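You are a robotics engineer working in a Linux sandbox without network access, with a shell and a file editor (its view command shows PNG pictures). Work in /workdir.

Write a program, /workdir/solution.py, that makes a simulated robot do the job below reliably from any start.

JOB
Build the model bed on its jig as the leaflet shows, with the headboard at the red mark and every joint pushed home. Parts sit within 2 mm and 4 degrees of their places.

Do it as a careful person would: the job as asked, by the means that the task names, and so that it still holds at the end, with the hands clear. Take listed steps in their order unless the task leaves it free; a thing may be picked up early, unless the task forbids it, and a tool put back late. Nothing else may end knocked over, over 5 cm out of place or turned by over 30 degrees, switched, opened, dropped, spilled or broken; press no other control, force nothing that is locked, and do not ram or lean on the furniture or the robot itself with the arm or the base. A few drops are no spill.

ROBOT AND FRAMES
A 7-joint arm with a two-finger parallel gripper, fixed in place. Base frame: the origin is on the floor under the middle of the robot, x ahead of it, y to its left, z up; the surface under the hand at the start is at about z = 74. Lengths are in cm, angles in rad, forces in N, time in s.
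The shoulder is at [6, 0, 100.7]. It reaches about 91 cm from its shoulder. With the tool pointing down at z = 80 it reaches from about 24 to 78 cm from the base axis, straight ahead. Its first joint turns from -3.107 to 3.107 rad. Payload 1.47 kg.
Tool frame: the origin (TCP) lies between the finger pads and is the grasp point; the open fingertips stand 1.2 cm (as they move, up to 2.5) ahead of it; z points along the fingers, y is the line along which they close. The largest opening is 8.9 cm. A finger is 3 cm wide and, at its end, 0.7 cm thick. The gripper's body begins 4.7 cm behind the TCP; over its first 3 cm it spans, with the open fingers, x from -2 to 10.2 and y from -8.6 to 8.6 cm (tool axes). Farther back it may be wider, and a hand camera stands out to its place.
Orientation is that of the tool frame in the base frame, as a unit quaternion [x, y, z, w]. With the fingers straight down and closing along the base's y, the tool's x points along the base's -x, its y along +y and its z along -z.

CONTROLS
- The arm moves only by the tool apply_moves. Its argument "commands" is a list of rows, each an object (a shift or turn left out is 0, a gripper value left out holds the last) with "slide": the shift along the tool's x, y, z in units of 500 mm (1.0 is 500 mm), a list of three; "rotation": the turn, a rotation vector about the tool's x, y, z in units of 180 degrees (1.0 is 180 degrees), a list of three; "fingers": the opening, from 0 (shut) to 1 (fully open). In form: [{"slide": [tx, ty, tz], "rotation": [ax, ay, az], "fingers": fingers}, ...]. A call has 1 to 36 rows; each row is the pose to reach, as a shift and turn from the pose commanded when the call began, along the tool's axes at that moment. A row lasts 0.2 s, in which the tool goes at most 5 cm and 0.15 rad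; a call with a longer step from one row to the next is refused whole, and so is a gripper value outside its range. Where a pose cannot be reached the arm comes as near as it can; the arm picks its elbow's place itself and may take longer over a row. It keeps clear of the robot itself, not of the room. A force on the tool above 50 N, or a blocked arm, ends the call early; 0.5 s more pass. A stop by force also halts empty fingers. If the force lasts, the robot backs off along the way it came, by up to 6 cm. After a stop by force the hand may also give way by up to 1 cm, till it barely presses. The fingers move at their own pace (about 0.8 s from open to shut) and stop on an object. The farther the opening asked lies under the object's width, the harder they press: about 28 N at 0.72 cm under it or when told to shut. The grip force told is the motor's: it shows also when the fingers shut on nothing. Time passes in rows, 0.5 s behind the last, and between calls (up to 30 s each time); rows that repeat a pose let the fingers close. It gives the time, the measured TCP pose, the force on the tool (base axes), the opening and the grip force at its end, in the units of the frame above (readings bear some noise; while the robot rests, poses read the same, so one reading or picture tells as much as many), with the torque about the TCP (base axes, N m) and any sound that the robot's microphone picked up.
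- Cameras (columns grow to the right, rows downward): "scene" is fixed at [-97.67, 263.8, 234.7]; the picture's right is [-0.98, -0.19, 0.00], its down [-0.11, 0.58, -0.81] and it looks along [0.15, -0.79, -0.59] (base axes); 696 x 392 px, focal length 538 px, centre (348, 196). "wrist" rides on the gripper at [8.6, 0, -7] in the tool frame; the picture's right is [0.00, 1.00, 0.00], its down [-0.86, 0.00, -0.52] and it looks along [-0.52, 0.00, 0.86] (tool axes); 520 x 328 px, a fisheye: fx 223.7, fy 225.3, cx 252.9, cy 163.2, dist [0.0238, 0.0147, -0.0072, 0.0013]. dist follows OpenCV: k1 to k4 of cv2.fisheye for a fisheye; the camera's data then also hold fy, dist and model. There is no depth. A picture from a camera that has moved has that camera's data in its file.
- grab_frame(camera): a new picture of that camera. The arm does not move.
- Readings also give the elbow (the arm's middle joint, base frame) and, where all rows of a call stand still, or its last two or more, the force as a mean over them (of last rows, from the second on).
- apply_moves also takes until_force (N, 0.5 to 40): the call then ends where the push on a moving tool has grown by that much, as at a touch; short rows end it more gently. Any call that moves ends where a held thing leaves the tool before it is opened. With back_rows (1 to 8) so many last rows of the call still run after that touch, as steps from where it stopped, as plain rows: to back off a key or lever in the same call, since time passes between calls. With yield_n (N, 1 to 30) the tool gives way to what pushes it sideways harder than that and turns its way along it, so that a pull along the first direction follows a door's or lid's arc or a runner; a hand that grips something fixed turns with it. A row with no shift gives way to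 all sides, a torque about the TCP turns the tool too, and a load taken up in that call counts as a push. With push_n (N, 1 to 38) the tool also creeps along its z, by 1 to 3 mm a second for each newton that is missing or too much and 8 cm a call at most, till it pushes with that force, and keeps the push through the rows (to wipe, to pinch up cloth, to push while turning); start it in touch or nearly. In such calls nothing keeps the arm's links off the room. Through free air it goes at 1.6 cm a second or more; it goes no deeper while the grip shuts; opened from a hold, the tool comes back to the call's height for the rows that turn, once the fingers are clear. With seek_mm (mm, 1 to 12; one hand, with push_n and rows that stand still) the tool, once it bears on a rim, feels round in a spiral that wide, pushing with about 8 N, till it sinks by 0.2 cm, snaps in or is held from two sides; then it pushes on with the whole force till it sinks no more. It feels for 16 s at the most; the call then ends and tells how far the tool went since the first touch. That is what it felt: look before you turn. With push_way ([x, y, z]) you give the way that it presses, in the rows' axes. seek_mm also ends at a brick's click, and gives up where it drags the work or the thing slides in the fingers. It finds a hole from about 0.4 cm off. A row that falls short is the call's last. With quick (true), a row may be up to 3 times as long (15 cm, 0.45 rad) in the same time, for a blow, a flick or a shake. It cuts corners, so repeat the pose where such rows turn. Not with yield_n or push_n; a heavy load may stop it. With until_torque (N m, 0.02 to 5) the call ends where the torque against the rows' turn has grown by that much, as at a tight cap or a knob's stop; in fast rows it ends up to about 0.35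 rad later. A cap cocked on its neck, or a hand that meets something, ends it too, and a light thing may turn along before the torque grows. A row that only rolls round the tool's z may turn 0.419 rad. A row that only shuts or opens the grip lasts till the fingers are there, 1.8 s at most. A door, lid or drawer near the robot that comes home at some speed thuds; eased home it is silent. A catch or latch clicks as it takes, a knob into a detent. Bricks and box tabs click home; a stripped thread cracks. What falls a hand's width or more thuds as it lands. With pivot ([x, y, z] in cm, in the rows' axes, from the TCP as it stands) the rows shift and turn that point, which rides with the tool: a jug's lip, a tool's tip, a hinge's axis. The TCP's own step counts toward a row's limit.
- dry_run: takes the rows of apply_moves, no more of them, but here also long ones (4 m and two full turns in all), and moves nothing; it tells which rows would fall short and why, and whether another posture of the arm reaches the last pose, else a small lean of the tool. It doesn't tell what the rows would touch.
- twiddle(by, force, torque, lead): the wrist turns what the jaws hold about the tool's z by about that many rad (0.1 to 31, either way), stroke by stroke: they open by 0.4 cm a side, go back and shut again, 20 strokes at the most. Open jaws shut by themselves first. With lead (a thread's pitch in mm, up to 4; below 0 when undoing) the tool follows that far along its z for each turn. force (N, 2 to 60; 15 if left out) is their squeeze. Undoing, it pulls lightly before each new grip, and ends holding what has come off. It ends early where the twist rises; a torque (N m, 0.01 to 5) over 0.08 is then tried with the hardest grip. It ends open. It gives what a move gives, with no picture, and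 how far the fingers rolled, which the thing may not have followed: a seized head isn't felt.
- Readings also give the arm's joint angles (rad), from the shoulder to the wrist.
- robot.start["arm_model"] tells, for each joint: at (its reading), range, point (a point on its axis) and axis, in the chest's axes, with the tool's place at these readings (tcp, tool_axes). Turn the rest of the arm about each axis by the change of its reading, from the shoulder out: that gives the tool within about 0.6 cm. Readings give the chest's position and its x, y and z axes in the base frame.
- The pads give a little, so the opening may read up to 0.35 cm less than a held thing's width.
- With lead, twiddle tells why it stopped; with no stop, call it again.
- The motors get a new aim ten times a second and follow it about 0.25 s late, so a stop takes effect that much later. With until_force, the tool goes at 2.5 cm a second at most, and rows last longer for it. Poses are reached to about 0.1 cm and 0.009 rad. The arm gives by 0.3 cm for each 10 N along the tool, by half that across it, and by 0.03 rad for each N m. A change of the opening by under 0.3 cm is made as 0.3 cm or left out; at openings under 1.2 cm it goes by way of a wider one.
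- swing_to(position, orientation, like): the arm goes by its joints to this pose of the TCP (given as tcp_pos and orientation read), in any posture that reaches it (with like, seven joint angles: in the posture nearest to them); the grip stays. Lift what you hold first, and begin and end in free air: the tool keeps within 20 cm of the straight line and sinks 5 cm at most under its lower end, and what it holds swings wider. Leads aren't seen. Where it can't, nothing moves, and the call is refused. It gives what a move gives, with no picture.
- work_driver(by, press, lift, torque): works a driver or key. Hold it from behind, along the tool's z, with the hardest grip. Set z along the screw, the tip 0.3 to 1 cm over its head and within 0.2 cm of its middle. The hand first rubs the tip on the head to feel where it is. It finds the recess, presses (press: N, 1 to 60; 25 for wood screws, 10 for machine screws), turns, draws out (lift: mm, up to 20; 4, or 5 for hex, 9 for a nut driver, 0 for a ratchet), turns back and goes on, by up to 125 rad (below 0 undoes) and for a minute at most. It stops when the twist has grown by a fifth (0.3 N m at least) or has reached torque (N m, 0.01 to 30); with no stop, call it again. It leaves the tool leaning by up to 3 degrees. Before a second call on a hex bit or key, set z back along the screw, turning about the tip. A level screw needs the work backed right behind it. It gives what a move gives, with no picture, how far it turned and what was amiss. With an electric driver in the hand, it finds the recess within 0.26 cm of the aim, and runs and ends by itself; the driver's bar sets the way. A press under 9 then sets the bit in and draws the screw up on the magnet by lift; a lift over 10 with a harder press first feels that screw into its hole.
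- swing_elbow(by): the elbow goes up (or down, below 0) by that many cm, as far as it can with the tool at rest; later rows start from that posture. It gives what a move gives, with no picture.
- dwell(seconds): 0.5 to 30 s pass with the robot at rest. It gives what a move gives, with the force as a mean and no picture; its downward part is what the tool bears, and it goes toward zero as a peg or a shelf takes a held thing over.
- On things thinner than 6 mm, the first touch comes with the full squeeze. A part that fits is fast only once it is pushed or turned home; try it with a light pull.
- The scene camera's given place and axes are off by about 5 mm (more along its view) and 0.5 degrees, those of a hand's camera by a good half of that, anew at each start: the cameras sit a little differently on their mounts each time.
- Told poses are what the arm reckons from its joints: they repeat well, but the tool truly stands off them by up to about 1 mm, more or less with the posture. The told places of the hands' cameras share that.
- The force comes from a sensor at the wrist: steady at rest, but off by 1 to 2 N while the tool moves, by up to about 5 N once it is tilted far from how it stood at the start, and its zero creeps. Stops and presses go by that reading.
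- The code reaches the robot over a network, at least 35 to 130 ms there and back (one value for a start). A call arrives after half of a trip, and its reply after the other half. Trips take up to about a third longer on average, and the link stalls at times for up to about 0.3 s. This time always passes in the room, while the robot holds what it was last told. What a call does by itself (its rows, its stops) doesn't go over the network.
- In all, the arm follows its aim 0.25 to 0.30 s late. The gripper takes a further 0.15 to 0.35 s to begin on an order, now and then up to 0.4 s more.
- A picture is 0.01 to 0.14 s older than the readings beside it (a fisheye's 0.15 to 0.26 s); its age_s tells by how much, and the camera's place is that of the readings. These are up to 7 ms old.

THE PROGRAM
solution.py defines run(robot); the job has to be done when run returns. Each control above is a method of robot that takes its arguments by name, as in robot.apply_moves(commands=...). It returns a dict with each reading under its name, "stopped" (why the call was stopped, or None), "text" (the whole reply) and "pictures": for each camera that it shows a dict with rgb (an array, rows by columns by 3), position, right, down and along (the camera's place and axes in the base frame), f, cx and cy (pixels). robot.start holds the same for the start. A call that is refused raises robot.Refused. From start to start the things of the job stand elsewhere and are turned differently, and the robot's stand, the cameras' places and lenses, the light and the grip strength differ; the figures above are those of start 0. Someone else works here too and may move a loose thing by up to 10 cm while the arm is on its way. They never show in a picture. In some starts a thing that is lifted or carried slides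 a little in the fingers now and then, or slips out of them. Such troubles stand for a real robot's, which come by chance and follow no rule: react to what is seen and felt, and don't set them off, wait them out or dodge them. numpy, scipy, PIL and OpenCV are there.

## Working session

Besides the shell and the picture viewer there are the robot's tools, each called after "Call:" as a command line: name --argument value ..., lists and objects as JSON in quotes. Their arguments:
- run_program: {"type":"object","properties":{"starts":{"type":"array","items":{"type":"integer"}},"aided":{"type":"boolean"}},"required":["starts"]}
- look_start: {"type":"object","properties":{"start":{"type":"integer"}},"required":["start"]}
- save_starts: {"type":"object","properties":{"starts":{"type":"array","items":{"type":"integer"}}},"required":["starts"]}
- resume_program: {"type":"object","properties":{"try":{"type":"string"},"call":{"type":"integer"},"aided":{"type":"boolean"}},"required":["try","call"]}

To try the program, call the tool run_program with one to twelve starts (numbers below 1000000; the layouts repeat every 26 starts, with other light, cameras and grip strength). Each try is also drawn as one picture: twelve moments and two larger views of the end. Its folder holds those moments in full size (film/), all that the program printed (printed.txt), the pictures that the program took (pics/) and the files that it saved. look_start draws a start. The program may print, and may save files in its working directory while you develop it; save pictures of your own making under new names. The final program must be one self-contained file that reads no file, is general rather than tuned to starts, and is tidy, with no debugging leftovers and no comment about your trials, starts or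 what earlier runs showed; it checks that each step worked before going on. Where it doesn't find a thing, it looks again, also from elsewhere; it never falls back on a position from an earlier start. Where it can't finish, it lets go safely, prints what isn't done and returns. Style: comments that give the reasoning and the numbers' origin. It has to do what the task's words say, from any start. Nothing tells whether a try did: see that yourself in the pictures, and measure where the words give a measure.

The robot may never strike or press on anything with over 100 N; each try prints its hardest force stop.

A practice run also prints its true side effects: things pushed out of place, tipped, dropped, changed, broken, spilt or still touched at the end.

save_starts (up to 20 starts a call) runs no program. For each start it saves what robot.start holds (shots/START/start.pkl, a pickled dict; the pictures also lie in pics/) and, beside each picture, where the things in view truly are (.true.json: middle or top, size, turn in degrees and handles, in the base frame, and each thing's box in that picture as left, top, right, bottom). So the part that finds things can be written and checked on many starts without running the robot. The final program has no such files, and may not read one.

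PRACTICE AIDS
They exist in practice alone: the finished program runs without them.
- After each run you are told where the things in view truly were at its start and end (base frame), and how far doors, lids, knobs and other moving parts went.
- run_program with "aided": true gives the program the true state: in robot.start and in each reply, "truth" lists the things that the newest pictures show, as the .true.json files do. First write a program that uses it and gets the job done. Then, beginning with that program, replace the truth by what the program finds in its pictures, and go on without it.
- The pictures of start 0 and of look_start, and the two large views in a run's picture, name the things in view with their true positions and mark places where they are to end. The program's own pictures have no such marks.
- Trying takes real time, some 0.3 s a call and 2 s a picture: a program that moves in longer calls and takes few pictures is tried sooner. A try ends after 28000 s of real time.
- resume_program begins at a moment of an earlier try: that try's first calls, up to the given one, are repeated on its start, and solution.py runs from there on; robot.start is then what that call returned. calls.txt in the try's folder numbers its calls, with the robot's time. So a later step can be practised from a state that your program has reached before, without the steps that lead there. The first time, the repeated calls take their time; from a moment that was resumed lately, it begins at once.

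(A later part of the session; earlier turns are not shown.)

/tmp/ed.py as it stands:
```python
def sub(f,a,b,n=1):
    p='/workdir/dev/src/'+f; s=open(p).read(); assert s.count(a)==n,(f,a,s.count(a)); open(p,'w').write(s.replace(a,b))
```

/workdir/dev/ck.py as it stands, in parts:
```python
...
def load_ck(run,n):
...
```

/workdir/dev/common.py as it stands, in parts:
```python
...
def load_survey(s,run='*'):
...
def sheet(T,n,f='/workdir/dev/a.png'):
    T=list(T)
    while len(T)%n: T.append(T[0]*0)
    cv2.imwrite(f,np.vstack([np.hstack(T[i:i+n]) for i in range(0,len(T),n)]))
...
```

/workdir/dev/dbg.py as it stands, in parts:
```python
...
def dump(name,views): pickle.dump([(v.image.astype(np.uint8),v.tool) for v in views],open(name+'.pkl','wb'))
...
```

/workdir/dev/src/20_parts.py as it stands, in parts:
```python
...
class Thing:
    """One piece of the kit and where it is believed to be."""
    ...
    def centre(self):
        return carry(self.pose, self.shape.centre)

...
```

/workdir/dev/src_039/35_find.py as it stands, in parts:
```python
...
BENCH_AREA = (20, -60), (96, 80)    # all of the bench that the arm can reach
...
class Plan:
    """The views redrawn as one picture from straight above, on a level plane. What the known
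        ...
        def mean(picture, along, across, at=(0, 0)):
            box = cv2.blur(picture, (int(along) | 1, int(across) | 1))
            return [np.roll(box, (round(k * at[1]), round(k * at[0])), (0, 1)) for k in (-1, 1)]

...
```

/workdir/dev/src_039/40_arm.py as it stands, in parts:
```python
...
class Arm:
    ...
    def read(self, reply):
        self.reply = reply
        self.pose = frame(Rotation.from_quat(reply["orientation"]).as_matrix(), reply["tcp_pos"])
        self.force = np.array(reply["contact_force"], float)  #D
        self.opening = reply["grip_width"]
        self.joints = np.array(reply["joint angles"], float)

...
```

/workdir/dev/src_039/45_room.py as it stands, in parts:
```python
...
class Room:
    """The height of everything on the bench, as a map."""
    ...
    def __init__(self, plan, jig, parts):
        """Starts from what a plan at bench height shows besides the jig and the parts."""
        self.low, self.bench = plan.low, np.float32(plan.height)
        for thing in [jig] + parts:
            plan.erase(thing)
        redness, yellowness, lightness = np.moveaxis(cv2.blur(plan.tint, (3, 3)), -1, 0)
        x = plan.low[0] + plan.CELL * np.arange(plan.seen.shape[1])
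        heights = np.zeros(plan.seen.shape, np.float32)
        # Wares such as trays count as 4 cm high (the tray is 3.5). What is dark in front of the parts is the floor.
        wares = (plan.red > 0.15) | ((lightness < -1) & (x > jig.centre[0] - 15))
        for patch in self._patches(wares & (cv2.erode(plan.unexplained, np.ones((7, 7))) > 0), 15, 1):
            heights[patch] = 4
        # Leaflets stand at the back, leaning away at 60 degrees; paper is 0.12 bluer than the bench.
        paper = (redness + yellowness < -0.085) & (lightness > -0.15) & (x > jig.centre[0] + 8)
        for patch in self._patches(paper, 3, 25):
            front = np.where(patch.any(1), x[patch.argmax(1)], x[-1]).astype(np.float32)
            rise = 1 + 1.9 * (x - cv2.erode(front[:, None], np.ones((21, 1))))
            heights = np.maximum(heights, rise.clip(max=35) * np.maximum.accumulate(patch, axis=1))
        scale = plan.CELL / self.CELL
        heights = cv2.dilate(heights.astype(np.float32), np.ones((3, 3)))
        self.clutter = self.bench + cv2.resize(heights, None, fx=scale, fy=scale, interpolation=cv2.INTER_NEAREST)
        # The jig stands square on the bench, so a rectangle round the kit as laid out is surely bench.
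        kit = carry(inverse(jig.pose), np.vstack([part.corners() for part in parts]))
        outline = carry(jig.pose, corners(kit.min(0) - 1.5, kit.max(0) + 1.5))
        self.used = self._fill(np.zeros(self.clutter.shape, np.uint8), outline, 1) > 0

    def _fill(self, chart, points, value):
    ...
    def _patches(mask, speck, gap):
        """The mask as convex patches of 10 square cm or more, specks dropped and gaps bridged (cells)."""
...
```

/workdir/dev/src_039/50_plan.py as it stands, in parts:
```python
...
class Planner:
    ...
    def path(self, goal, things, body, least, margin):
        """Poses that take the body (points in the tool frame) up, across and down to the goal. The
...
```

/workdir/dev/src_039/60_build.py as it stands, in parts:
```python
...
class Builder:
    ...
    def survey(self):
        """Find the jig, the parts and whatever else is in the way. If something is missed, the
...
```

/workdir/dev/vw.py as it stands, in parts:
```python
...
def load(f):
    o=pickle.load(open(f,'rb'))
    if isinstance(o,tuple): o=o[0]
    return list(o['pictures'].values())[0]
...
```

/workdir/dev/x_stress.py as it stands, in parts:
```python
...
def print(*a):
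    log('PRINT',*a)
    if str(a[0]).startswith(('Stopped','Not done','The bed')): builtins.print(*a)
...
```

View /workdir/dev/a.png

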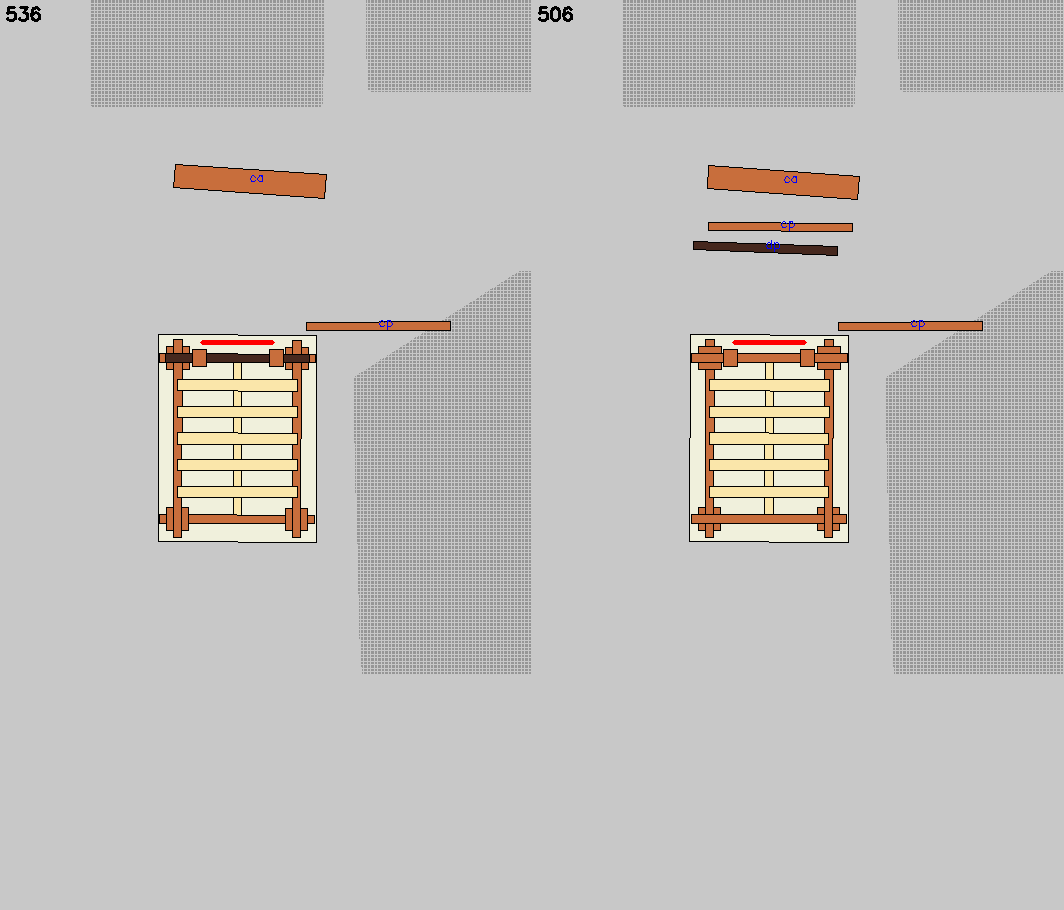

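```bash
cd /workdir; ls runs/039_start97 | grep -v pkl; ls runs/039_start97/film; cat > /tmp/a.py <<'E'
exec(open('/workdir/dev/ck.py').read())
V=pickle.load(open('runs/039_start97/survey.pkl','rb'))
print(type(V),len(V),type(V[0]))
E
python3 /tmp/a.py; cat dev/common.py; sed -n 1,110p dev/src/35_find.py
```

```text
calls.txt
film
film.png
log.txt
pics
printed.txt
room.npz
solution.py
00_0s.png
01_38s.png
02_79s.png
03_135s.png
04_221s.png
05_277s.png
06_387s.png
07_494s.png
08_686s.png
09_952s.png
10_1059s.png
11_1229s.png
<class 'list'> 51 <class 'tuple'>
import glob,pickle,json,time,sys,os
for f in sorted(glob.glob('/workdir/dev/src/*.py')): exec(compile(open(f).read(),f,'exec'))
log=print; snap=checkpoint=dump=lambda *a:None
def evs(views,t,scene):
    f,e=evidence(views,t,scene); return f'ev {f[0]:.0f}/{e[0]:.0f} {f[1]:.0f}/{e[1]:.0f}'
np.set_printoptions(precision=3,suppress=True,linewidth=170)
def toolof(r): return frame(Rotation.from_quat(r['orientation']).as_matrix(),r['tcp_pos'])
def load_survey(s,run='*'):
    D=pickle.load(open(sorted(glob.glob(f'/workdir/runs/{run}_start{s}/survey.pkl'))[-1],'rb'))
    if isinstance(D[0][0],dict):
        cam=Camera(D[0][0],toolof(D[0][1]))
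        return cam,[View(cam,p['rgb'],toolof(r),r['grip_width']) for p,r in D]
    d=sorted(glob.glob(f'/workdir/runs/{run}_start{s}/survey.pkl'))[-1][:-11]
    c=pickle.load(open(sorted(glob.glob(d+'/c0*.pkl'))[0],'rb'))
    cam=Camera.__new__(Camera); cam.__dict__.update(c['cam'])
    return cam,[View(cam,im,tool,8.88) for im,tool in D]
def draw(v,things,scene=None,sc=2,mask=False,col=(255,0,0)):
    im=v.image[...,::-1].clip(0,255).astype(np.uint8).copy()
    if mask: im[~v.free]=im[~v.free]//2+np.array([0,90,0],np.uint8)
    im=cv2.resize(im,None,fx=sc,fy=sc,interpolation=cv2.INTER_CUBIC)
    for t in things:
        P,_=sightings(v,t,scene or things)
        for u in (v.pixels(P)+.5)*sc-.5: cv2.circle(im,tuple(np.round(u*16).astype(int)),10,col,-1,cv2.LINE_AA,4)
    return im
def sheet(T,n,f='/workdir/dev/a.png'):
    T=list(T)
    while len(T)%n: T.append(T[0]*0)
    cv2.imwrite(f,np.vstack([np.hstack(T[i:i+n]) for i in range(0,len(T),n)]))
NM={'model leg':'leg','long side rail':'side rail','foot rail':'foot rail','notched head rail':'head rail','centre beam':'beam','model slat':'slat','forked post':'post','cherry plank':'cherry plank','dark plank':'dark plank'}
def truth(s):
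    T={}
    for c in ('scene','wrist'):
        for q in json.load(open(f'/workdir/shots/{s}/pics/000_{c}.true.json'))['things']: T[tuple(q['centre'])]=q
    return list(T.values())
def errs(s,F):
    E=[]
    for q in truth(s):
        c=[f for f in F if f.kind==NM.get(q['name'])]
        if not c: continue
        f=min(c,key=lambda f:np.linalg.norm(f.centre-q['centre']))
        E.append(f.centre-q['centre'])
    return np.mean(E,0),np.std(E,0)
# ----------------------------------------------------------------------------------------------
# Finding things: a plan of the bench suggests places, and the edges in the pictures decide
# ----------------------------------------------------------------------------------------------

BENCH_AREA = (20, -60), (96, 80)    # all of the bench that the arm can reach


def tints(rgb):
    """Redness, yellowness and lightness as logarithms: light and colour cast only add to them."""
    red, green, blue = np.moveaxis(np.log(rgb + 8), -1, 0)
    return np.stack([red - green, green - blue, green], -1)


class Plan:
    """The views redrawn as one picture from straight above, on a level plane. What the known
    things hide is left out."""

    CELL = 0.2

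    def __init__(self, views, low, high, height, known=()):
        self.low, self.height = np.array(low, float), height
        x, y = np.meshgrid(*(np.arange(a, b, self.CELL) for a, b in zip(low, high)))
        grid = np.stack([x, y, np.full_like(x, height)], -1)
        total, weights, least_red = 0, 1e-12, np.full(x.shape, 9.0)
        for view in views:
            sight = view.pose[:3, 3] - grid
            steep = unit(sight)[..., 2]
            pixels = view.pixels(grid)
            usable = view.shows(pixels, known) & (steep > 0.55)
            tint = tints(view.colours(pixels))
            weight = usable * steep ** 8
            total, weights = total + tint * weight[..., None], weights + weight
            least_red = np.where(usable, np.minimum(least_red, tint[..., 0]), least_red)
        self.seen = least_red < 9
        mean = total / weights[..., None]
        self.bare = np.median(mean[self.seen], axis=0)
        self.tint = np.where(self.seen[..., None], mean - self.bare, 0).astype(np.float32)
        self.unexplained = self.seen.astype(np.uint8)
        # A cell that looks red from every side lies in a part, not behind one.
        self.red = np.where(self.seen, least_red - self.bare[0], 0).astype(np.float32)

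    def wood(self, wood):
        """About 1 on that wood and 0 on the bench. The limits lie half way between the woods'
        tints: redness 0.3 and more for cherry, 0.15 for the dark plank and 1 for the mark."""
        redness, yellowness, lightness = np.moveaxis(self.tint, -1, 0)
        if wood == "mark":
            return np.clip((redness - 0.55) / 0.3, 0, 1)
        if wood == "cherry":
            return np.clip((self.red - 0.05) / 0.2, 0, 1)
        if wood == "dark":
            return np.clip(self.red / 0.1, 0, 1) * np.clip(-lightness / 0.4 - 1, 0, 1)
        # Pale wood is only a little lighter than the bench, so it is told from what lies round it.
        ridge = cv2.morphologyEx(cv2.blur(lightness + 1.5 * yellowness, (3, 3)), cv2.MORPH_TOPHAT, np.ones((13, 13)))
        return np.clip((ridge - 0.04) / 0.2, 0, 1) * (self.red < 0.1)

    def erase(self, thing):
        outline = np.round((thing.corners()[:, :2] - self.low) / self.CELL).astype(np.int32)
        cv2.fillConvexPoly(self.unexplained, cv2.convexHull(outline), 0)

    def bars(self, wood, length, width):
        """The places for a bar of that wood and size, as (score, x, y, yaw), the best first."""
        image = (self.wood(wood) * cv2.erode(self.unexplained, np.ones((3, 3)))).astype(np.float32)
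        image = cv2.morphologyEx(image, cv2.MORPH_TOPHAT, np.ones((35, 35)))    # no part is 7 cm wide
        side = int(np.hypot(*image.shape))
        half_length, half_width = length / 2 / self.CELL, width / 2 / self.CELL

        def mean(picture, along, across, at=(0, 0)):
            box = cv2.blur(picture, (int(along) | 1, int(across) | 1))
            return [np.roll(box, (round(k * at[1]), round(k * at[0])), (0, 1)) for k in (-1, 1)]

        best, yaws = np.zeros(image.shape, np.float32), np.zeros(image.shape)
        # From one yaw to the next, the bar's ends move by half a centimetre.
        for yaw in np.arange(0, np.pi, min(1 / length, 0.15)):
            warp = cv2.getRotationMatrix2D(np.array(image.shape[::-1]) / 2, np.degrees(yaw), 1)
            warp[:, 2] += (side - np.array(image.shape[::-1])) / 2
            level = cv2.warpAffine(image, warp, (side, side))
            inner = mean(level, 2 * half_length - 2, 2 * half_width - 2)[0]
            flanks = mean(level, 2 * half_length, 3, (0, half_width + 3))
            tips = mean(level, 7, 2 * half_width - 2, (half_length - 5, 0))
            beyond = mean(level, 3, 2 * half_width - 2, (half_length + 3, 0))
            score = (inner - np.maximum(*flanks) / 2 - np.minimum(*flanks) / 2) / 2 + (sum(tips) - sum(beyond)) / 4
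            score = np.minimum(score, 1.5 * (inner - np.minimum(*flanks)))
            score = cv2.warpAffine(score, warp, image.shape[::-1], flags=cv2.WARP_INVERSE_MAP | cv2.INTER_LINEAR)
            yaws[score > best] = yaw
            best = np.maximum(best, score)
        peaks = np.argwhere((best > 0.2) & (best == cv2.dilate(best, np.ones((9, 9)))))
        found = [(best[r, c], *(self.low + self.CELL * np.array([c, r])), yaws[r, c]) for r, c in peaks]
        return sorted(found, reverse=True)


def rests(kind, any_way=False):
    """The ways a part can lie with its longer side along x: as the kit is laid out, or on any face."""
    shape = SHAPES[kind]
    return [attitude for attitude in shape.attitudes if shape.extent(attitude)[0] >= shape.extent(attitude)[1]
            and (any_way or (abs(attitude[2, 0]) if kind == "post" else attitude[2, 2]) == 1)]


def nearest_views(views, thing, count):
    """The views that show most of the thing, largest."""
    points = carry(thing.pose, thing.shape.points[::7])

    def worth(view):
        return (view.shows(view.pixels(points)) / ((points - view.pose[:3, 3]) ** 2).sum(1)).sum()
    return sorted(views, key=worth, reverse=True)[:count]


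def evidence(views, thing, scene):
    """How many of the thing's edge points lie on an edge in the views, and how many should:
    each for the edges that run along the part in the picture and for those that run across it,
    which alone show a lengthwise shift. Points that crowd closer than 2 pixels count for less."""
```

```bash
cd /workdir; cat > /tmp/a.py <<'E'
exec(open('/workdir/dev/ck.py').read())
cam,V=load_survey(97,'039')
b=load_ck('039_start97',536)
P=Plan(V,*BENCH_AREA,b.room.bench)
redness, yellowness, lightness = np.moveaxis(cv2.blur(P.tint, (3, 3)), -1, 0)
x = P.low[0] + P.CELL * np.arange(P.seen.shape[1])
paper = (redness + yellowness < -0.085) & (lightness > -0.15) & (x > b.jig.centre[0] + 8)
im=np.clip(128+np.stack([-(redness+yellowness)*400,lightness*100,redness*200],-1),0,255).astype(np.uint8)
im2=im.copy(); im2[paper]=(255,0,0)
cl=cv2.resize((b.room.clutter-b.room.bench).astype(np.float32),im.shape[1::-1])
im3=cv2.applyColorMap((cl*7).clip(0,255).astype(np.uint8),cv2.COLORMAP_JET)
sheet([cv2.resize(i[::-1],None,fx=1.3,fy=1.3) for i in (im,im2,im3)],3)
E
python3 /tmp/a.py; grep -n survey runs/039_start97/log.txt; head -5 runs/039_start97/log.txt
```

```text
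1:survey 19
2:survey 19
3:survey 19
4:survey [53.909 12.406 73.707 -0.001 -0.     1.568] [ 8.586  0.103 -6.513]
survey 19
survey 19
survey 19
survey [53.909 12.406 73.707 -0.001 -0.     1.568] [ 8.586  0.103 -6.513]
right foot leg 164.7
```

View /workdir/dev/a.png

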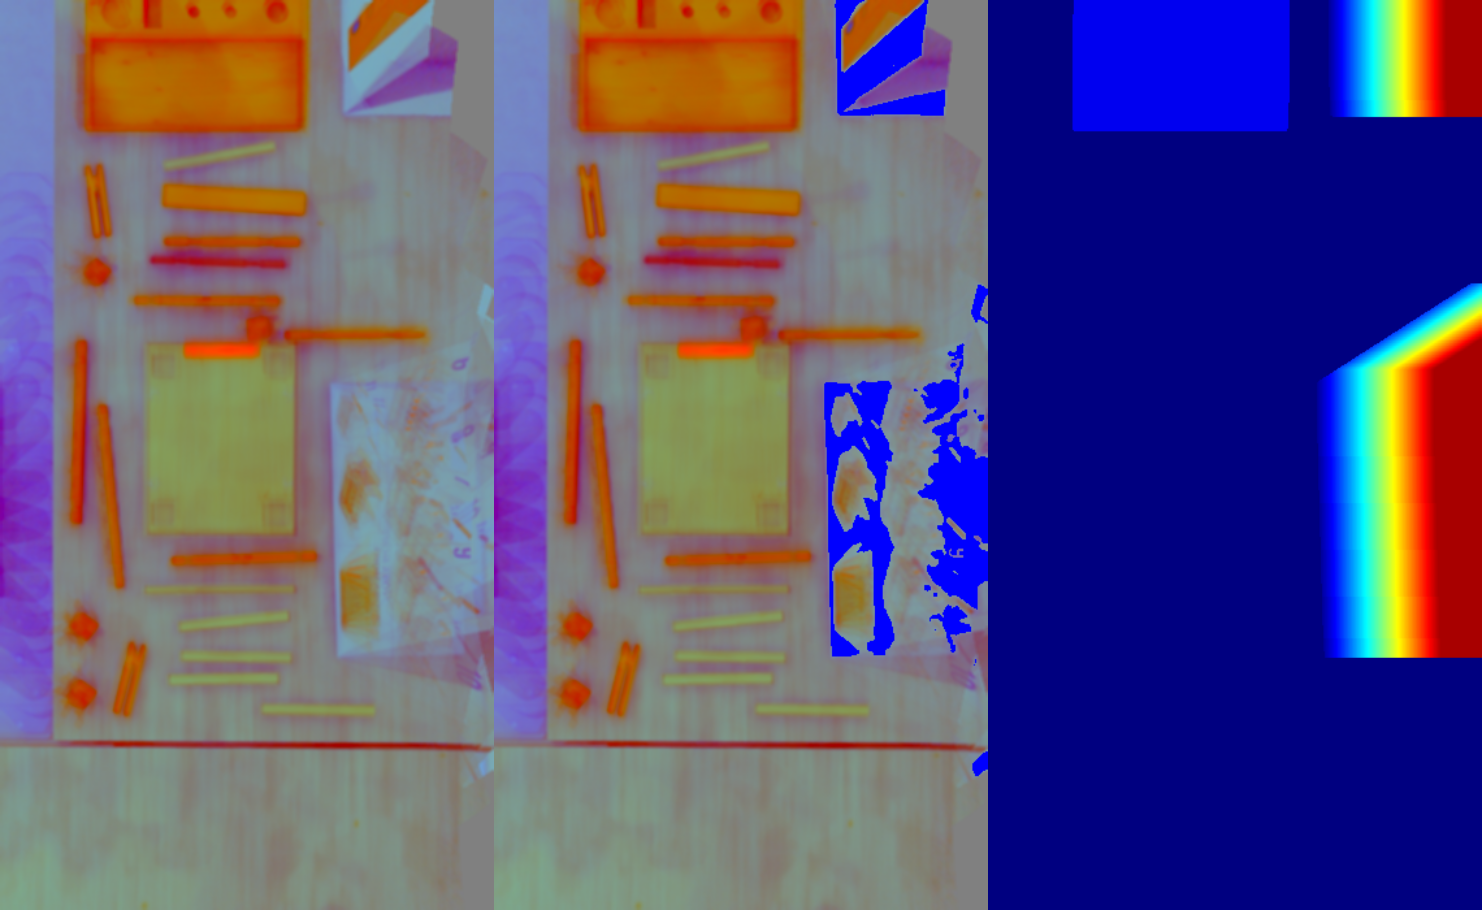

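View /workdir/runs/039_start97/film/09_952s.png

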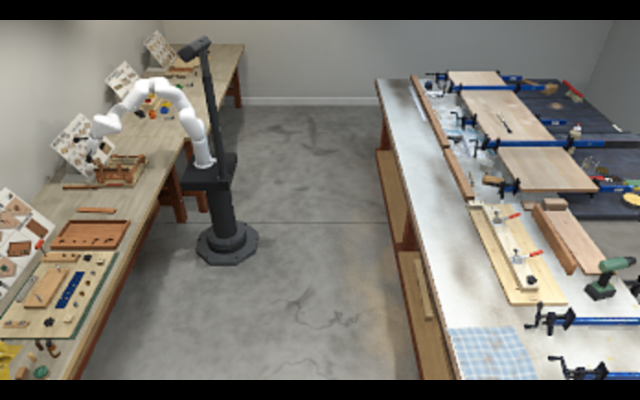

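```bash
cd /workdir; for d in runs/0{28,30,31,39}_*; do echo -n "$(basename $d):$(grep -c '^survey [0-9]' $d/log.txt)/$(grep '^survey [0-9]' $d/log.txt | tail -1 | cut -c8-) "; done; echo; sed -n 110,231p dev/src/35_find.py; cat > /tmp/a.py <<'E'
exec(open('/workdir/dev/ck.py').read())
I=[];seen=set()
for d in sorted(glob.glob('runs/03[019]_*')+glob.glob('runs/028_*')+glob.glob('runs/02[01]_*'),reverse=True):
    s=int(d.split('start')[1]); 
    if s%26 in seen: continue
    seen.add(s%26)
    run=os.path.basename(d)
    cam,V=load_survey(s,run[:3])
    b=load_ck(run,int(sorted(glob.glob(d+'/c0*.pkl'))[0][-8:-4]))
    P=Plan(V,*BENCH_AREA,b.room.bench)
    pickle.dump((P,b.jig.pose,[(t.kind,t.pose) for t in b.loose]),open(f'/tmp/plan{s%26}.pkl','wb'))
    print(run,s%26,flush=True)
E
python3 /tmp/a.py | tr '\n' ';'
```

```text
028_start27:1/20 028_start31:1/20 028_start36:1/20 028_start41:1/20 028_start43:1/20 028_start44:1/20 030_start52:1/20 030_start54:1/20 030_start55:1/20 030_start56:1/20 030_start58:1/20 030_start59:1/20 030_start60:1/20 030_start61:1/20 030_start63:1/20 030_start64:1/20 030_start68:1/20 030_start71:1/20 031_start58:1/20 031_start79:1/20 031_start80:1/20 031_start83:1/20 031_start85:1/20 031_start88:1/20 031_start91:1/20 031_start92:1/20 031_start93:1/20 031_start95:1/20 031_start96:1/20 031_start97:1/20 039_start105:1/20 039_start106:1/20 039_start107:1/20 039_start108:1/20 039_start109:1/20 039_start110:1/20 039_start111:1/20 039_start112:1/20 039_start113:3/19 039_start114:1/20 039_start115:1/20 039_start97:3/19 
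    which alone show a lengthwise shift. Points that crowd closer than 2 pixels count for less."""
    found, expected = np.zeros(2), np.zeros(2)
    for view in views:
        points, tangents = sightings(view, thing, scene)
        if len(points):
            _, offset, clarity = view.edges(points, tangents, 2)
            edge, axis = (view.pixels(points + Shape.SPACING * way) - view.pixels(points)
                          for way in (tangents, thing.lengthwise))
            across = (np.abs((unit(edge) * unit(axis)).sum(1)) < 0.87).astype(int)
            weight = np.minimum(np.linalg.norm(edge, axis=1) / 2, 1)
            found += np.bincount(across, weight * np.sqrt(clarity) * np.exp(-0.5 * (offset / 0.7) ** 2), 2)
            expected += np.bincount(across, weight, 2)
    return found, expected


def merit(views, thing, scene):
    """The evidence beyond chance: a wrong guess meets some edge about three times in ten."""
    found, expected = evidence(views, thing, scene)
    return (found - 0.3 * expected).sum()


def borne_out(views, thing, scene, share=0.5):
    """A right pose meets 70 to 95 in a hundred of its edges, fewer of the short ones across."""
    found, expected = evidence(views, thing, scene)
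    return found.sum() > share * expected.sum() + 5 and found[1] >= 0.35 * expected[1] - 1


def plain_to_see(views, thing, scene):
    """A fallen part may lie in so many ways that some wrong guess meets six in ten of its edges,
    most easily from afar. The right one meets two thirds or more."""
    found, expected = (count.sum() for count in evidence(views, thing, scene))
    return found > 0.62 * expected > 120 and borne_out(views, thing, scene)


def gone(views, thing, scene):
    """Whether the views show the thing's place well, and no more of its edges than chance would."""
    found, expected = evidence(views, thing, scene)
    return expected.sum() > 100 and found.sum() < 0.38 * expected.sum()


def right_wood(views, thing, scene, bare):
    """Whether the thing's own wood shows at its place; the planks differ in nothing else. Against
    the bare bench, redness and yellowness add up to about 0.27 for the dark one, 0.5 for cherry
    and -0.12 for paper."""
    shape, others = thing.shape, [other for other in scene if other is not thing]
    core = carry(thing.pose, shape.core[::5])
    seen = [tints(view.colours(view.pixels(core[None])))[0, view.visible(core, others)] for view in views]
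    redness, yellowness, _ = np.median(np.vstack(seen + [bare]), axis=0) - bare
    if "plank" in thing.kind and (redness + yellowness < 0.39) != (shape.wood == "dark"):
        return False
    return (redness < 0.1) == (shape.wood == "pale") and redness + yellowness > -0.06


def refine(views, thing, scene, give, anchor=None):
    """Fit one thing, also trying shifts along its length that are too long for a fit to catch."""
    fit(views, [Body([thing], give, anchor)], scene, (8, 6, 4, 3, 2))
    start, scores = thing.pose, {}
    way = thing.lengthwise * (1, 1, give[2] > 0.05)     # never into the bench that it stands on
    # A side rail also fits fairly well with its pockets one place on.
    for slide in [*np.arange(-12, 13) * 0.125] + [-SLAT_PITCH, SLAT_PITCH] * (thing.kind == "side rail"):
        thing.pose = shift(*(slide * way)) @ start
        found, expected = evidence(views, thing, scene)
        # Long edges fit wherever the part is put, so for them it is the misses that tell.
        scores[slide] = (found - (0.8, 0.3) * expected).sum() - max(abs(slide), slide ** 2 / 2)
    thing.pose = shift(*(max(scores, key=scores.get) * way)) @ start
    fit(views, [Body([thing], give, anchor)], scene, (3, 2, 2))


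LYING = (1, 1, 0.01, 0.001, 0.001, 0.1)     # the give of a part that lies on something level


def overlap(part, other):
    """Whether a part would run into another thing by more than a fit can be off."""
    return other.shape.solid(carry(inverse(other.pose) @ part.pose, part.shape.core)).any()


def search(views, plan, floor, wanted, scene, any_way=False):
    """Find the wanted kinds of part (a list, with repeats) lying at the height of floor, among
    the known things of the scene. The best borne out are taken first; their marks are then wiped
    off the plan, so that fainter ones come up in the next pass."""
    wanted, found, tried, bars = list(wanted), [], {}, functools.lru_cache(None)(plan.bars)
    for thing in scene:
        if thing.corners()[:, 2].max() > floor + 0.3:
            plan.erase(thing)
    for extra in (2, 4, 8, 12):
        for kind in sorted(set(wanted)):
            shape = SHAPES[kind]
            for number, attitude in enumerate(rests(kind, any_way)):
                length, width, height = shape.extent(attitude)
                for _, x, y, yaw in bars(shape.wood, length, width)[:wanted.count(kind) + extra]:
                    key = kind, number, round(x, 1), round(y, 1)
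                    if key not in tried:
                        thing = Thing(kind, shift(x, y, floor + height / 2) @ turn(z=yaw) @ attitude)
                        near = nearest_views(views, thing, 6)
                        around = [thing] + [t for t in scene + found if t.distance(thing.centre) < 20]
                        fit(near, [Body([thing], LYING)], around, (6, 5, 4, 3, 2, 2))
                        good = borne_out(near, thing, around) and right_wood(near, thing, around, plan.bare)
                        tried[key] = thing, merit(near, thing, around), good
        for thing, _, good in sorted(tried.values(), key=lambda guess: -guess[1]):
            if good and thing.kind in wanted and not any(overlap(thing, other) for other in scene + found):
                wanted.remove(thing.kind)
                found.append(thing)
                plan.erase(thing)
                bars.cache_clear()
    return found


def find_jig(views, bench):
    """The jig, by its red mark; fitting it also tells the camera's true place on the tool."""
    best, best_merit = None, 0
    for _, x, y, yaw in Plan(views, *BENCH_AREA, bench + SHAPES["jig"].size[2]).bars("mark", 10, 1.6)[:3]:
        for side in (-1, 1):
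            jig = Thing("jig", shift(x, y, bench) @ turn(z=yaw + side * np.pi / 2) @ shift(x=-MARK_X))
            near = nearest_views(views, jig, 8)
            fit(near, [Body([jig], (1, 1, 0.5, 0.001, 0.001, 0.1))], [jig], (12, 10, 8, 6, 5, 4, 3))
            # Till the camera's place is known, the views disagree and the edges fit only loosely.
            found, expected = evidence(near, jig, [jig])
            if (found - 0.15 * expected).sum() > best_merit:
                best, best_merit = jig, (found - 0.15 * expected).sum()
    return best


039_start97 19;039_start115 11;039_start114 10;039_start113 9;039_start112 8;039_start111 7;039_start110 6;039_start109 5;039_start108 4;039_start107 3;039_start106 2;039_start105 1;031_start96 18;031_start95 17;031_start93 15;031_start92 14;031_start91 13;030_start68 16;030_start64 12;030_start52 0;
```

```bash
cd /workdir; cat > /tmp/a.py <<'E'
exec(open('/workdir/dev/ck.py').read())
I=[]
for s in range(20):
    P,j,L=pickle.load(open(f'/tmp/plan{s}.pkl','rb'))
    redness, yellowness, lightness = np.moveaxis(cv2.blur(P.tint, (3, 3)), -1, 0)
    im=np.clip(128+np.stack([-(redness+yellowness)*400,lightness*100,redness*200],-1),0,255).astype(np.uint8)
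    R=Room(P,Thing('jig',j),[Thing(*t) for t in L])
    cl=cv2.resize((R.clutter-R.bench).astype(np.float32),im.shape[1::-1])
    for lev,col in((.5,(0,255,255)),(10,(255,255,255))):
        c,_=cv2.findContours((cl>lev).astype(np.uint8),cv2.RETR_LIST,cv2.CHAIN_APPROX_SIMPLE); cv2.drawContours(im,c,-1,col,2)
    im=cv2.resize(im[::-1],None,fx=.6,fy=.6,interpolation=cv2.INTER_AREA); cv2.putText(im,str(s),(2,410),0,.7,(255,255,255),2); I.append(im)
sheet(I,7)
E
python3 /tmp/a.py
```

```text
(no output)
```

View /workdir/dev/a.png

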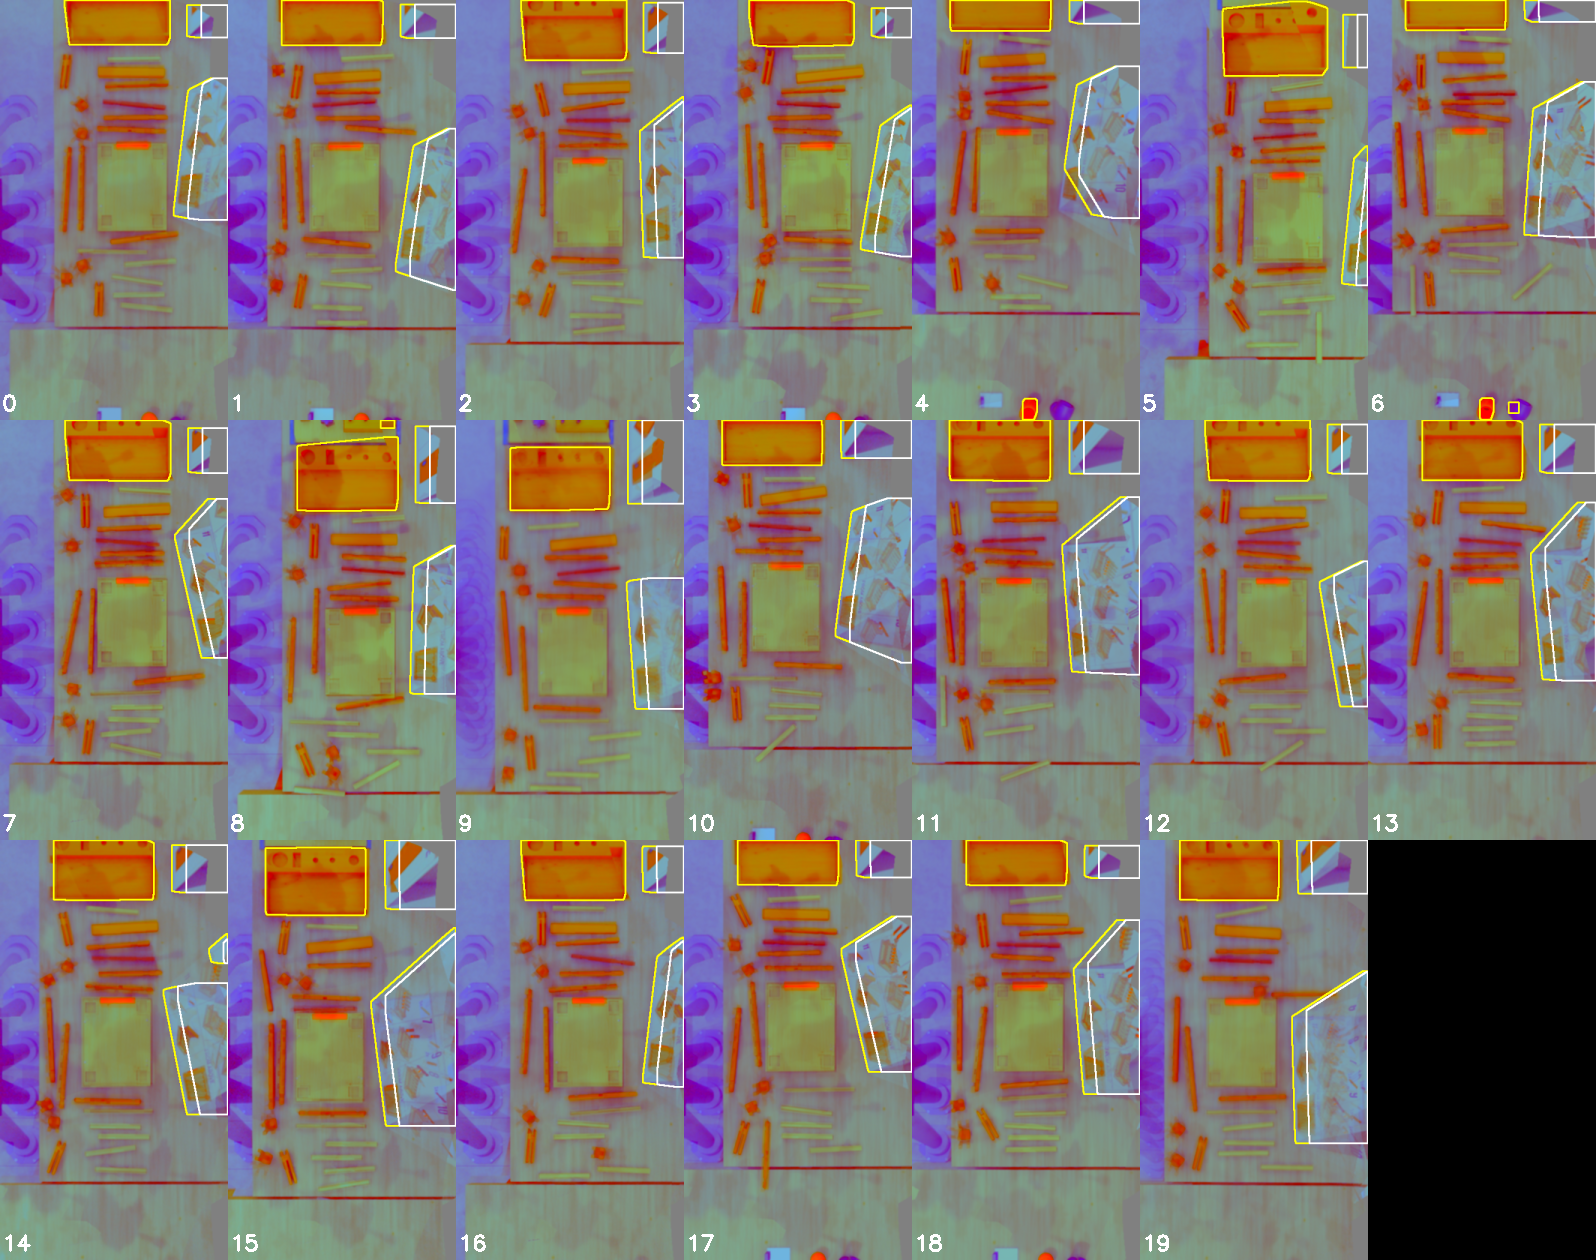

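```bash
cd /workdir; cat /tmp/ed.py; cat > /tmp/e.py <<'E'
exec(open('/tmp/ed.py').read())
sub('45_room.py','''        x = plan.low[0] + plan.CELL * np.arange(plan.seen.shape[1])
''','''        y, x = plan.low[::-1, None, None] + plan.CELL * np.indices(plan.seen.shape)
''')
sub('45_room.py','''        for patch in self._patches(paper, 3, 25):
            front = np.where(patch.any(1), x[patch.argmax(1)], x[-1]).astype(np.float32)
            rise = 1 + 1.9 * (x - cv2.erode(front[:, None], np.ones((21, 1))))
            heights = np.maximum(heights, rise.clip(max=35) * np.maximum.accumulate(patch, axis=1))
''','''        for patch in self._patches(paper, 3, 25):
            # The foot is the edge that comes closest to the patch's middle. Only near it is the
            # width true: what stands higher is smeared sideways in the plan.
            yaws = np.arange(-15, 16) * 0.02
            depths = np.outer(np.cos(yaws), x[patch]) + np.outer(np.sin(yaws), y[patch])
            k = (depths.mean(1) - depths.min(1)).argmin()
            back = np.cos(yaws[k]) * x + np.sin(yaws[k]) * y - depths[k].min() + 0.3
            along = np.cos(yaws[k]) * y - np.sin(yaws[k]) * x
            width = along[patch & paper & (back < 9)]
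            within = (back > 0) & (along > width.min() - 1) & (along < width.max() + 1)
            heights = np.maximum(heights, within * (1 + 1.9 * back).clip(max=35))
''')
E
python3 /tmp/e.py; python3 /tmp/a.py
```

```text
def sub(f,a,b,n=1):
    p='/workdir/dev/src/'+f; s=open(p).read(); assert s.count(a)==n,(f,a,s.count(a)); open(p,'w').write(s.replace(a,b))
```

View /workdir/dev/a.png

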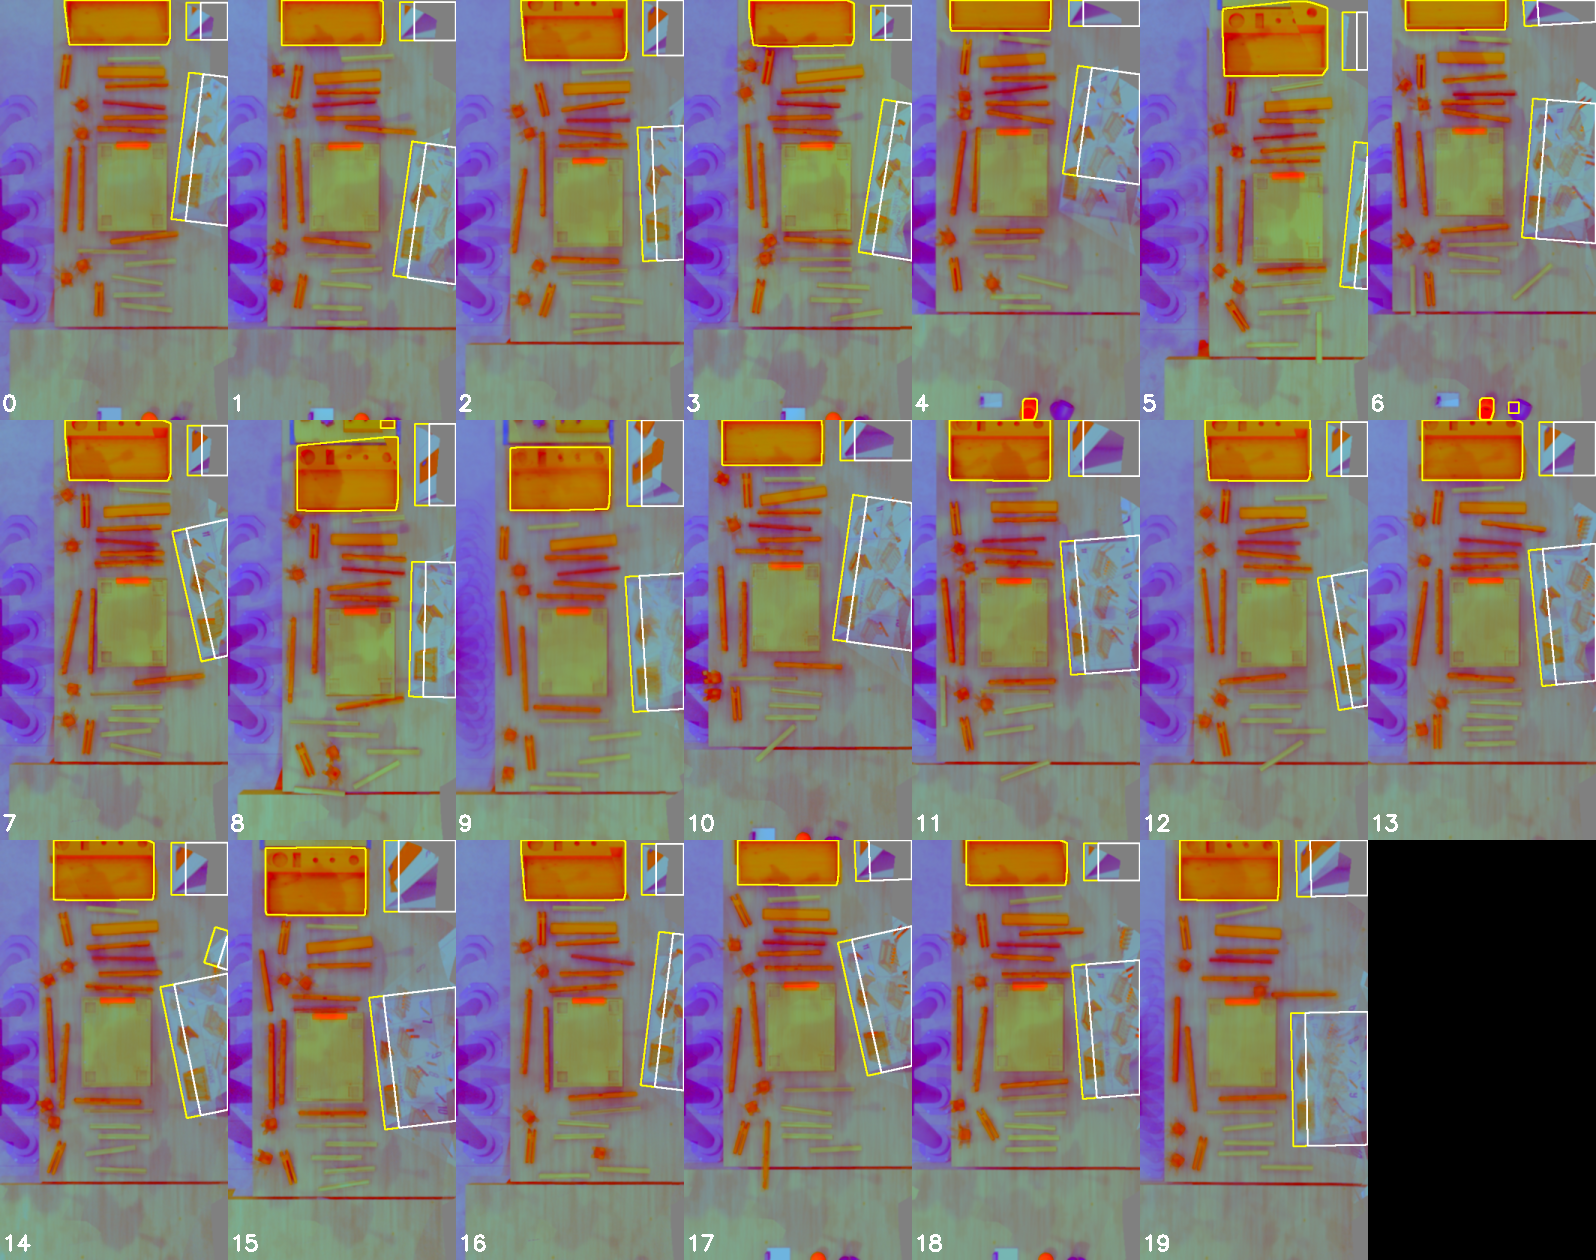

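```bash
cd /workdir; mkdir -p /tmp/pl; cat > /tmp/b.py <<'E'
exec(open('/workdir/dev/ck.py').read())
seen=set()
for d in sorted(glob.glob('runs/03[0189]_*')+glob.glob('runs/02[0-9]_*'),reverse=True):
    s=int(d.split('start')[1]); 
    if s in seen or not os.path.exists(d+'/survey.pkl'): continue
    seen.add(s)
    run=os.path.basename(d)
    cam,V=load_survey(s,run[:3])
    b=load_ck(run,int(sorted(glob.glob(d+'/c0*.pkl'))[0][-8:-4]))
    P=Plan(V,*BENCH_AREA,b.room.bench)
    pickle.dump((P,b.jig.pose,[(t.kind,t.pose) for t in b.loose]),open(f'/tmp/pl/{s}.pkl','wb'))
E
python3 /tmp/b.py; cat > /tmp/c.py <<'E'
exec(open('/workdir/dev/ck.py').read())
for f in sorted(glob.glob('/tmp/pl/*.pkl'),key=lambda f:(int(f[8:-4])%26,f)):
    plan,j,L=pickle.load(open(f,'rb')); jig=Thing('jig',j)
    redness, yellowness, lightness = np.moveaxis(cv2.blur(plan.tint, (3, 3)), -1, 0)
    y, x = plan.low[::-1, None, None] + plan.CELL * np.indices(plan.seen.shape)
    out=f'{f[8:-4]:>4} {int(f[8:-4])%26:2d}'
    for lim in (-0.15,-0.3,-0.5):
        paper = (redness + yellowness < -0.085) & (lightness > lim) & (x > jig.centre[0] + 8)
        o=''
        for patch in Room._patches(paper, 3, 25):
            yaws = np.arange(-15, 16) * 0.02
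            depths = np.outer(np.cos(yaws), x[patch]) + np.outer(np.sin(yaws), y[patch])
            k = (depths.mean(1) - depths.min(1)).argmin()
            back = np.cos(yaws[k]) * x + np.sin(yaws[k]) * y - depths[k].min() + 0.3
            along = np.cos(yaws[k]) * y - np.sin(yaws[k]) * x
            width = along[patch & paper & (back < 9)]
            if y[patch].min()<55: o+=f' [{x[patch].min():.0f} {yaws[k]:.2f} {np.ptp(width):.0f}]'
        out+=f' |{o:32}'
    print(out)
E
python3 /tmp/c.py
```

```text
   0  0 | [78 -0.12 47]                   | [78 -0.12 47]                   | [78 -0.12 47]                  
  52  0 | [78 -0.12 47]                   | [78 -0.12 47]                   | [78 -0.12 47]                  
   1  1 | [76 -0.14 42]                   | [76 -0.14 42]                   | [76 -0.14 42]                  
 105  1 | [76 -0.14 43]                   | [76 -0.14 43]                   | [76 -0.14 43]                  
  27  1 | [76 -0.14 43]                   | [76 -0.14 43]                   | [76 -0.14 43]                  
  79  1 | [76 -0.14 43]                   | [76 -0.14 43]                   | [76 -0.14 43]                  
 106  2 | [81 0.04 42]                    | [81 0.04 42]                    | [81 0.04 42]                   
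   2  2 | [81 0.04 43]                    | [81 0.04 43]                    | [81 0.04 43]                   
  54  2 | [81 0.04 43]                    | [81 0.04 43]                    | [81 0.04 43]                   
  80  2 | [81 0.02 42]                    | [81 0.02 42]                    | [81 0.02 42]                   
 107  3 | [79 -0.16 49]                   | [79 -0.16 49]                   | [79 -0.16 49]                  
   3  3 | [79 -0.16 50]                   | [79 -0.16 50]                   | [79 -0.16 50]                  
  55  3 | [79 -0.16 50]                   | [79 -0.16 50]                   | [79 -0.16 50]                  
 108  4 | [71 -0.14 34]                   | [71 -0.14 34]                   | [71 -0.14 34]                  
   4  4 | [71 -0.14 38]                   | [71 -0.14 38]                   | [71 -0.14 38]                  
  56  4 | [69 -0.14 48]                   | [69 -0.14 48]                   | [69 -0.14 48]                  
 109  5 | [87 -0.10 46]                   | [87 -0.10 46]                   | [87 -0.10 46]                  
  31  5 | [88 -0.10 42]                   | [88 -0.10 42]                   | [88 -0.10 42]                  
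   5  5 | [87 -0.10 42]                   | [87 -0.10 42]                   | [87 -0.10 42]                  
  83  5 | [87 -0.10 46]                   | [87 -0.10 46]                   | [87 -0.10 46]                  
 110  6 | [72 -0.08 44]                   | [72 -0.08 44]                   | [72 -0.08 44]                  
  58  6 | [72 -0.08 44]                   | [72 -0.08 44]                   | [72 -0.08 44]                  
   6  6 | [72 -0.08 44]                   | [72 -0.08 44]                   | [72 -0.08 44]                  
 111  7 | [78 0.22 42]                    | [78 0.22 42]                    | [78 0.22 42]                   
  59  7 | [78 0.22 43]                    | [78 0.22 43]                    | [78 0.22 43]                   
   7  7 | [78 0.22 42]                    | [78 0.22 42]                    | [78 0.22 42]                   
  85  7 | [78 0.22 42]                    | [78 0.22 42]                    | [78 0.22 42]                   
 112  8 | [81 -0.02 43] [83 0.00 25]      | [81 -0.02 43] [83 0.00 25]      | [81 -0.02 43] [83 0.00 25]     
  60  8 | [81 -0.04 42] [83 0.00 25]      | [81 -0.04 42] [83 0.00 25]      | [81 -0.04 42] [83 0.00 25]     
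   8  8 | [81 -0.02 46] [83 0.00 25]      | [81 -0.02 46] [77 0.24 26]      | [81 -0.02 46] [76 0.26 30]     
 113  9 | [77 0.06 43] [77 0.00 28]       | [77 0.06 43] [77 0.00 28]       | [77 0.06 43] [72 0.26 30]      
  61  9 | [77 0.06 45] [77 0.00 28]       | [77 0.06 45] [77 0.00 28]       | [77 0.06 45] [71 0.30 30]      
   9  9 | [77 0.06 44] [78 0.00 28]       | [77 0.06 44] [78 0.00 28]       | [77 0.06 44] [72 0.28 30]      
  10 10 | [71 -0.14 46]                   | [71 -0.14 46]                   | [71 -0.14 46]                  
 114 10 | [71 -0.14 46]                   | [71 -0.14 47]                   | [71 -0.14 47]                  
  36 10 | [71 -0.12 47]                   | [71 -0.12 47]                   | [71 -0.12 47]                  
  88 10 | [71 -0.14 46]                   | [71 -0.14 46]                   | [71 -0.14 46]                  
  11 11 | [70 0.08 42]                    | [70 0.08 42]                    | [70 0.08 42]                   
 115 11 | [70 0.08 42]                    | [70 0.08 42]                    | [70 0.08 42]                   
  63 11 | [70 0.08 42]                    | [70 0.08 42]                    | [70 0.08 42]                   
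  12 12 | [80 0.16 42]                    | [80 0.16 42]                    | [80 0.16 42]                   
  64 12 | [80 0.16 42]                    | [80 0.16 42]                    | [80 0.16 42]                   
  13 13 | [74 0.10 43]                    | [74 0.10 43]                    | [74 0.10 43]                   
  91 13 | [74 0.10 43]                    | [74 0.10 43]                    | [74 0.10 43]                   
  14 14 | [75 0.20 42] [90 0.00 10]       | [75 0.20 42] [90 0.00 10]       | [75 0.20 42] [90 0.00 10]      
  92 14 | [75 0.20 42] [90 -0.30 10]      | [75 0.20 42] [90 -0.30 10]      | [75 0.20 42] [90 -0.30 10]     
  15 15 | [68 0.12 42]                    | [68 0.12 42]                    | [68 0.12 42]                   
  41 15 | [68 0.12 47]                    | [68 0.12 47]                    | [68 0.12 47]                   
  93 15 | [68 0.12 42]                    | [68 0.12 42]                    | [68 0.12 42]                   
  16 16 | [83 -0.12 49]                   | [83 -0.12 49]                   | [83 -0.12 49]                  
  68 16 | [82 -0.12 49]                   | [82 -0.12 49]                   | [82 -0.12 49]                  
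  17 17 | [72 0.22 44]                    | [72 0.22 44]                    | [72 0.22 44]                   
  43 17 | [72 0.22 44]                    | [72 0.22 44]                    | [72 0.22 44]                   
  95 17 | [73 0.22 43]                    | [73 0.22 43]                    | [73 0.22 43]                   
  18 18 | [74 0.08 42]                    | [74 0.08 42]                    | [74 0.08 42]                   
  44 18 | [74 0.08 42]                    | [74 0.08 42]                    | [74 0.08 42]                   
  96 18 | [74 0.08 42]                    | [74 0.08 42]                    | [74 0.08 42]                   
  19 19 | [91 -0.30 10] [71 0.04 44]      | [91 -0.30 10] [70 0.04 44]      | [91 -0.30 10] [70 0.04 44]     
  71 19 | [91 -0.30 9] [71 0.02 44]       | [91 -0.30 9] [71 0.02 44]       | [91 -0.30 9] [71 0.02 44]      
  97 19 | [71 0.02 42]                    | [71 0.02 42]                    | [71 0.02 42]                   
```

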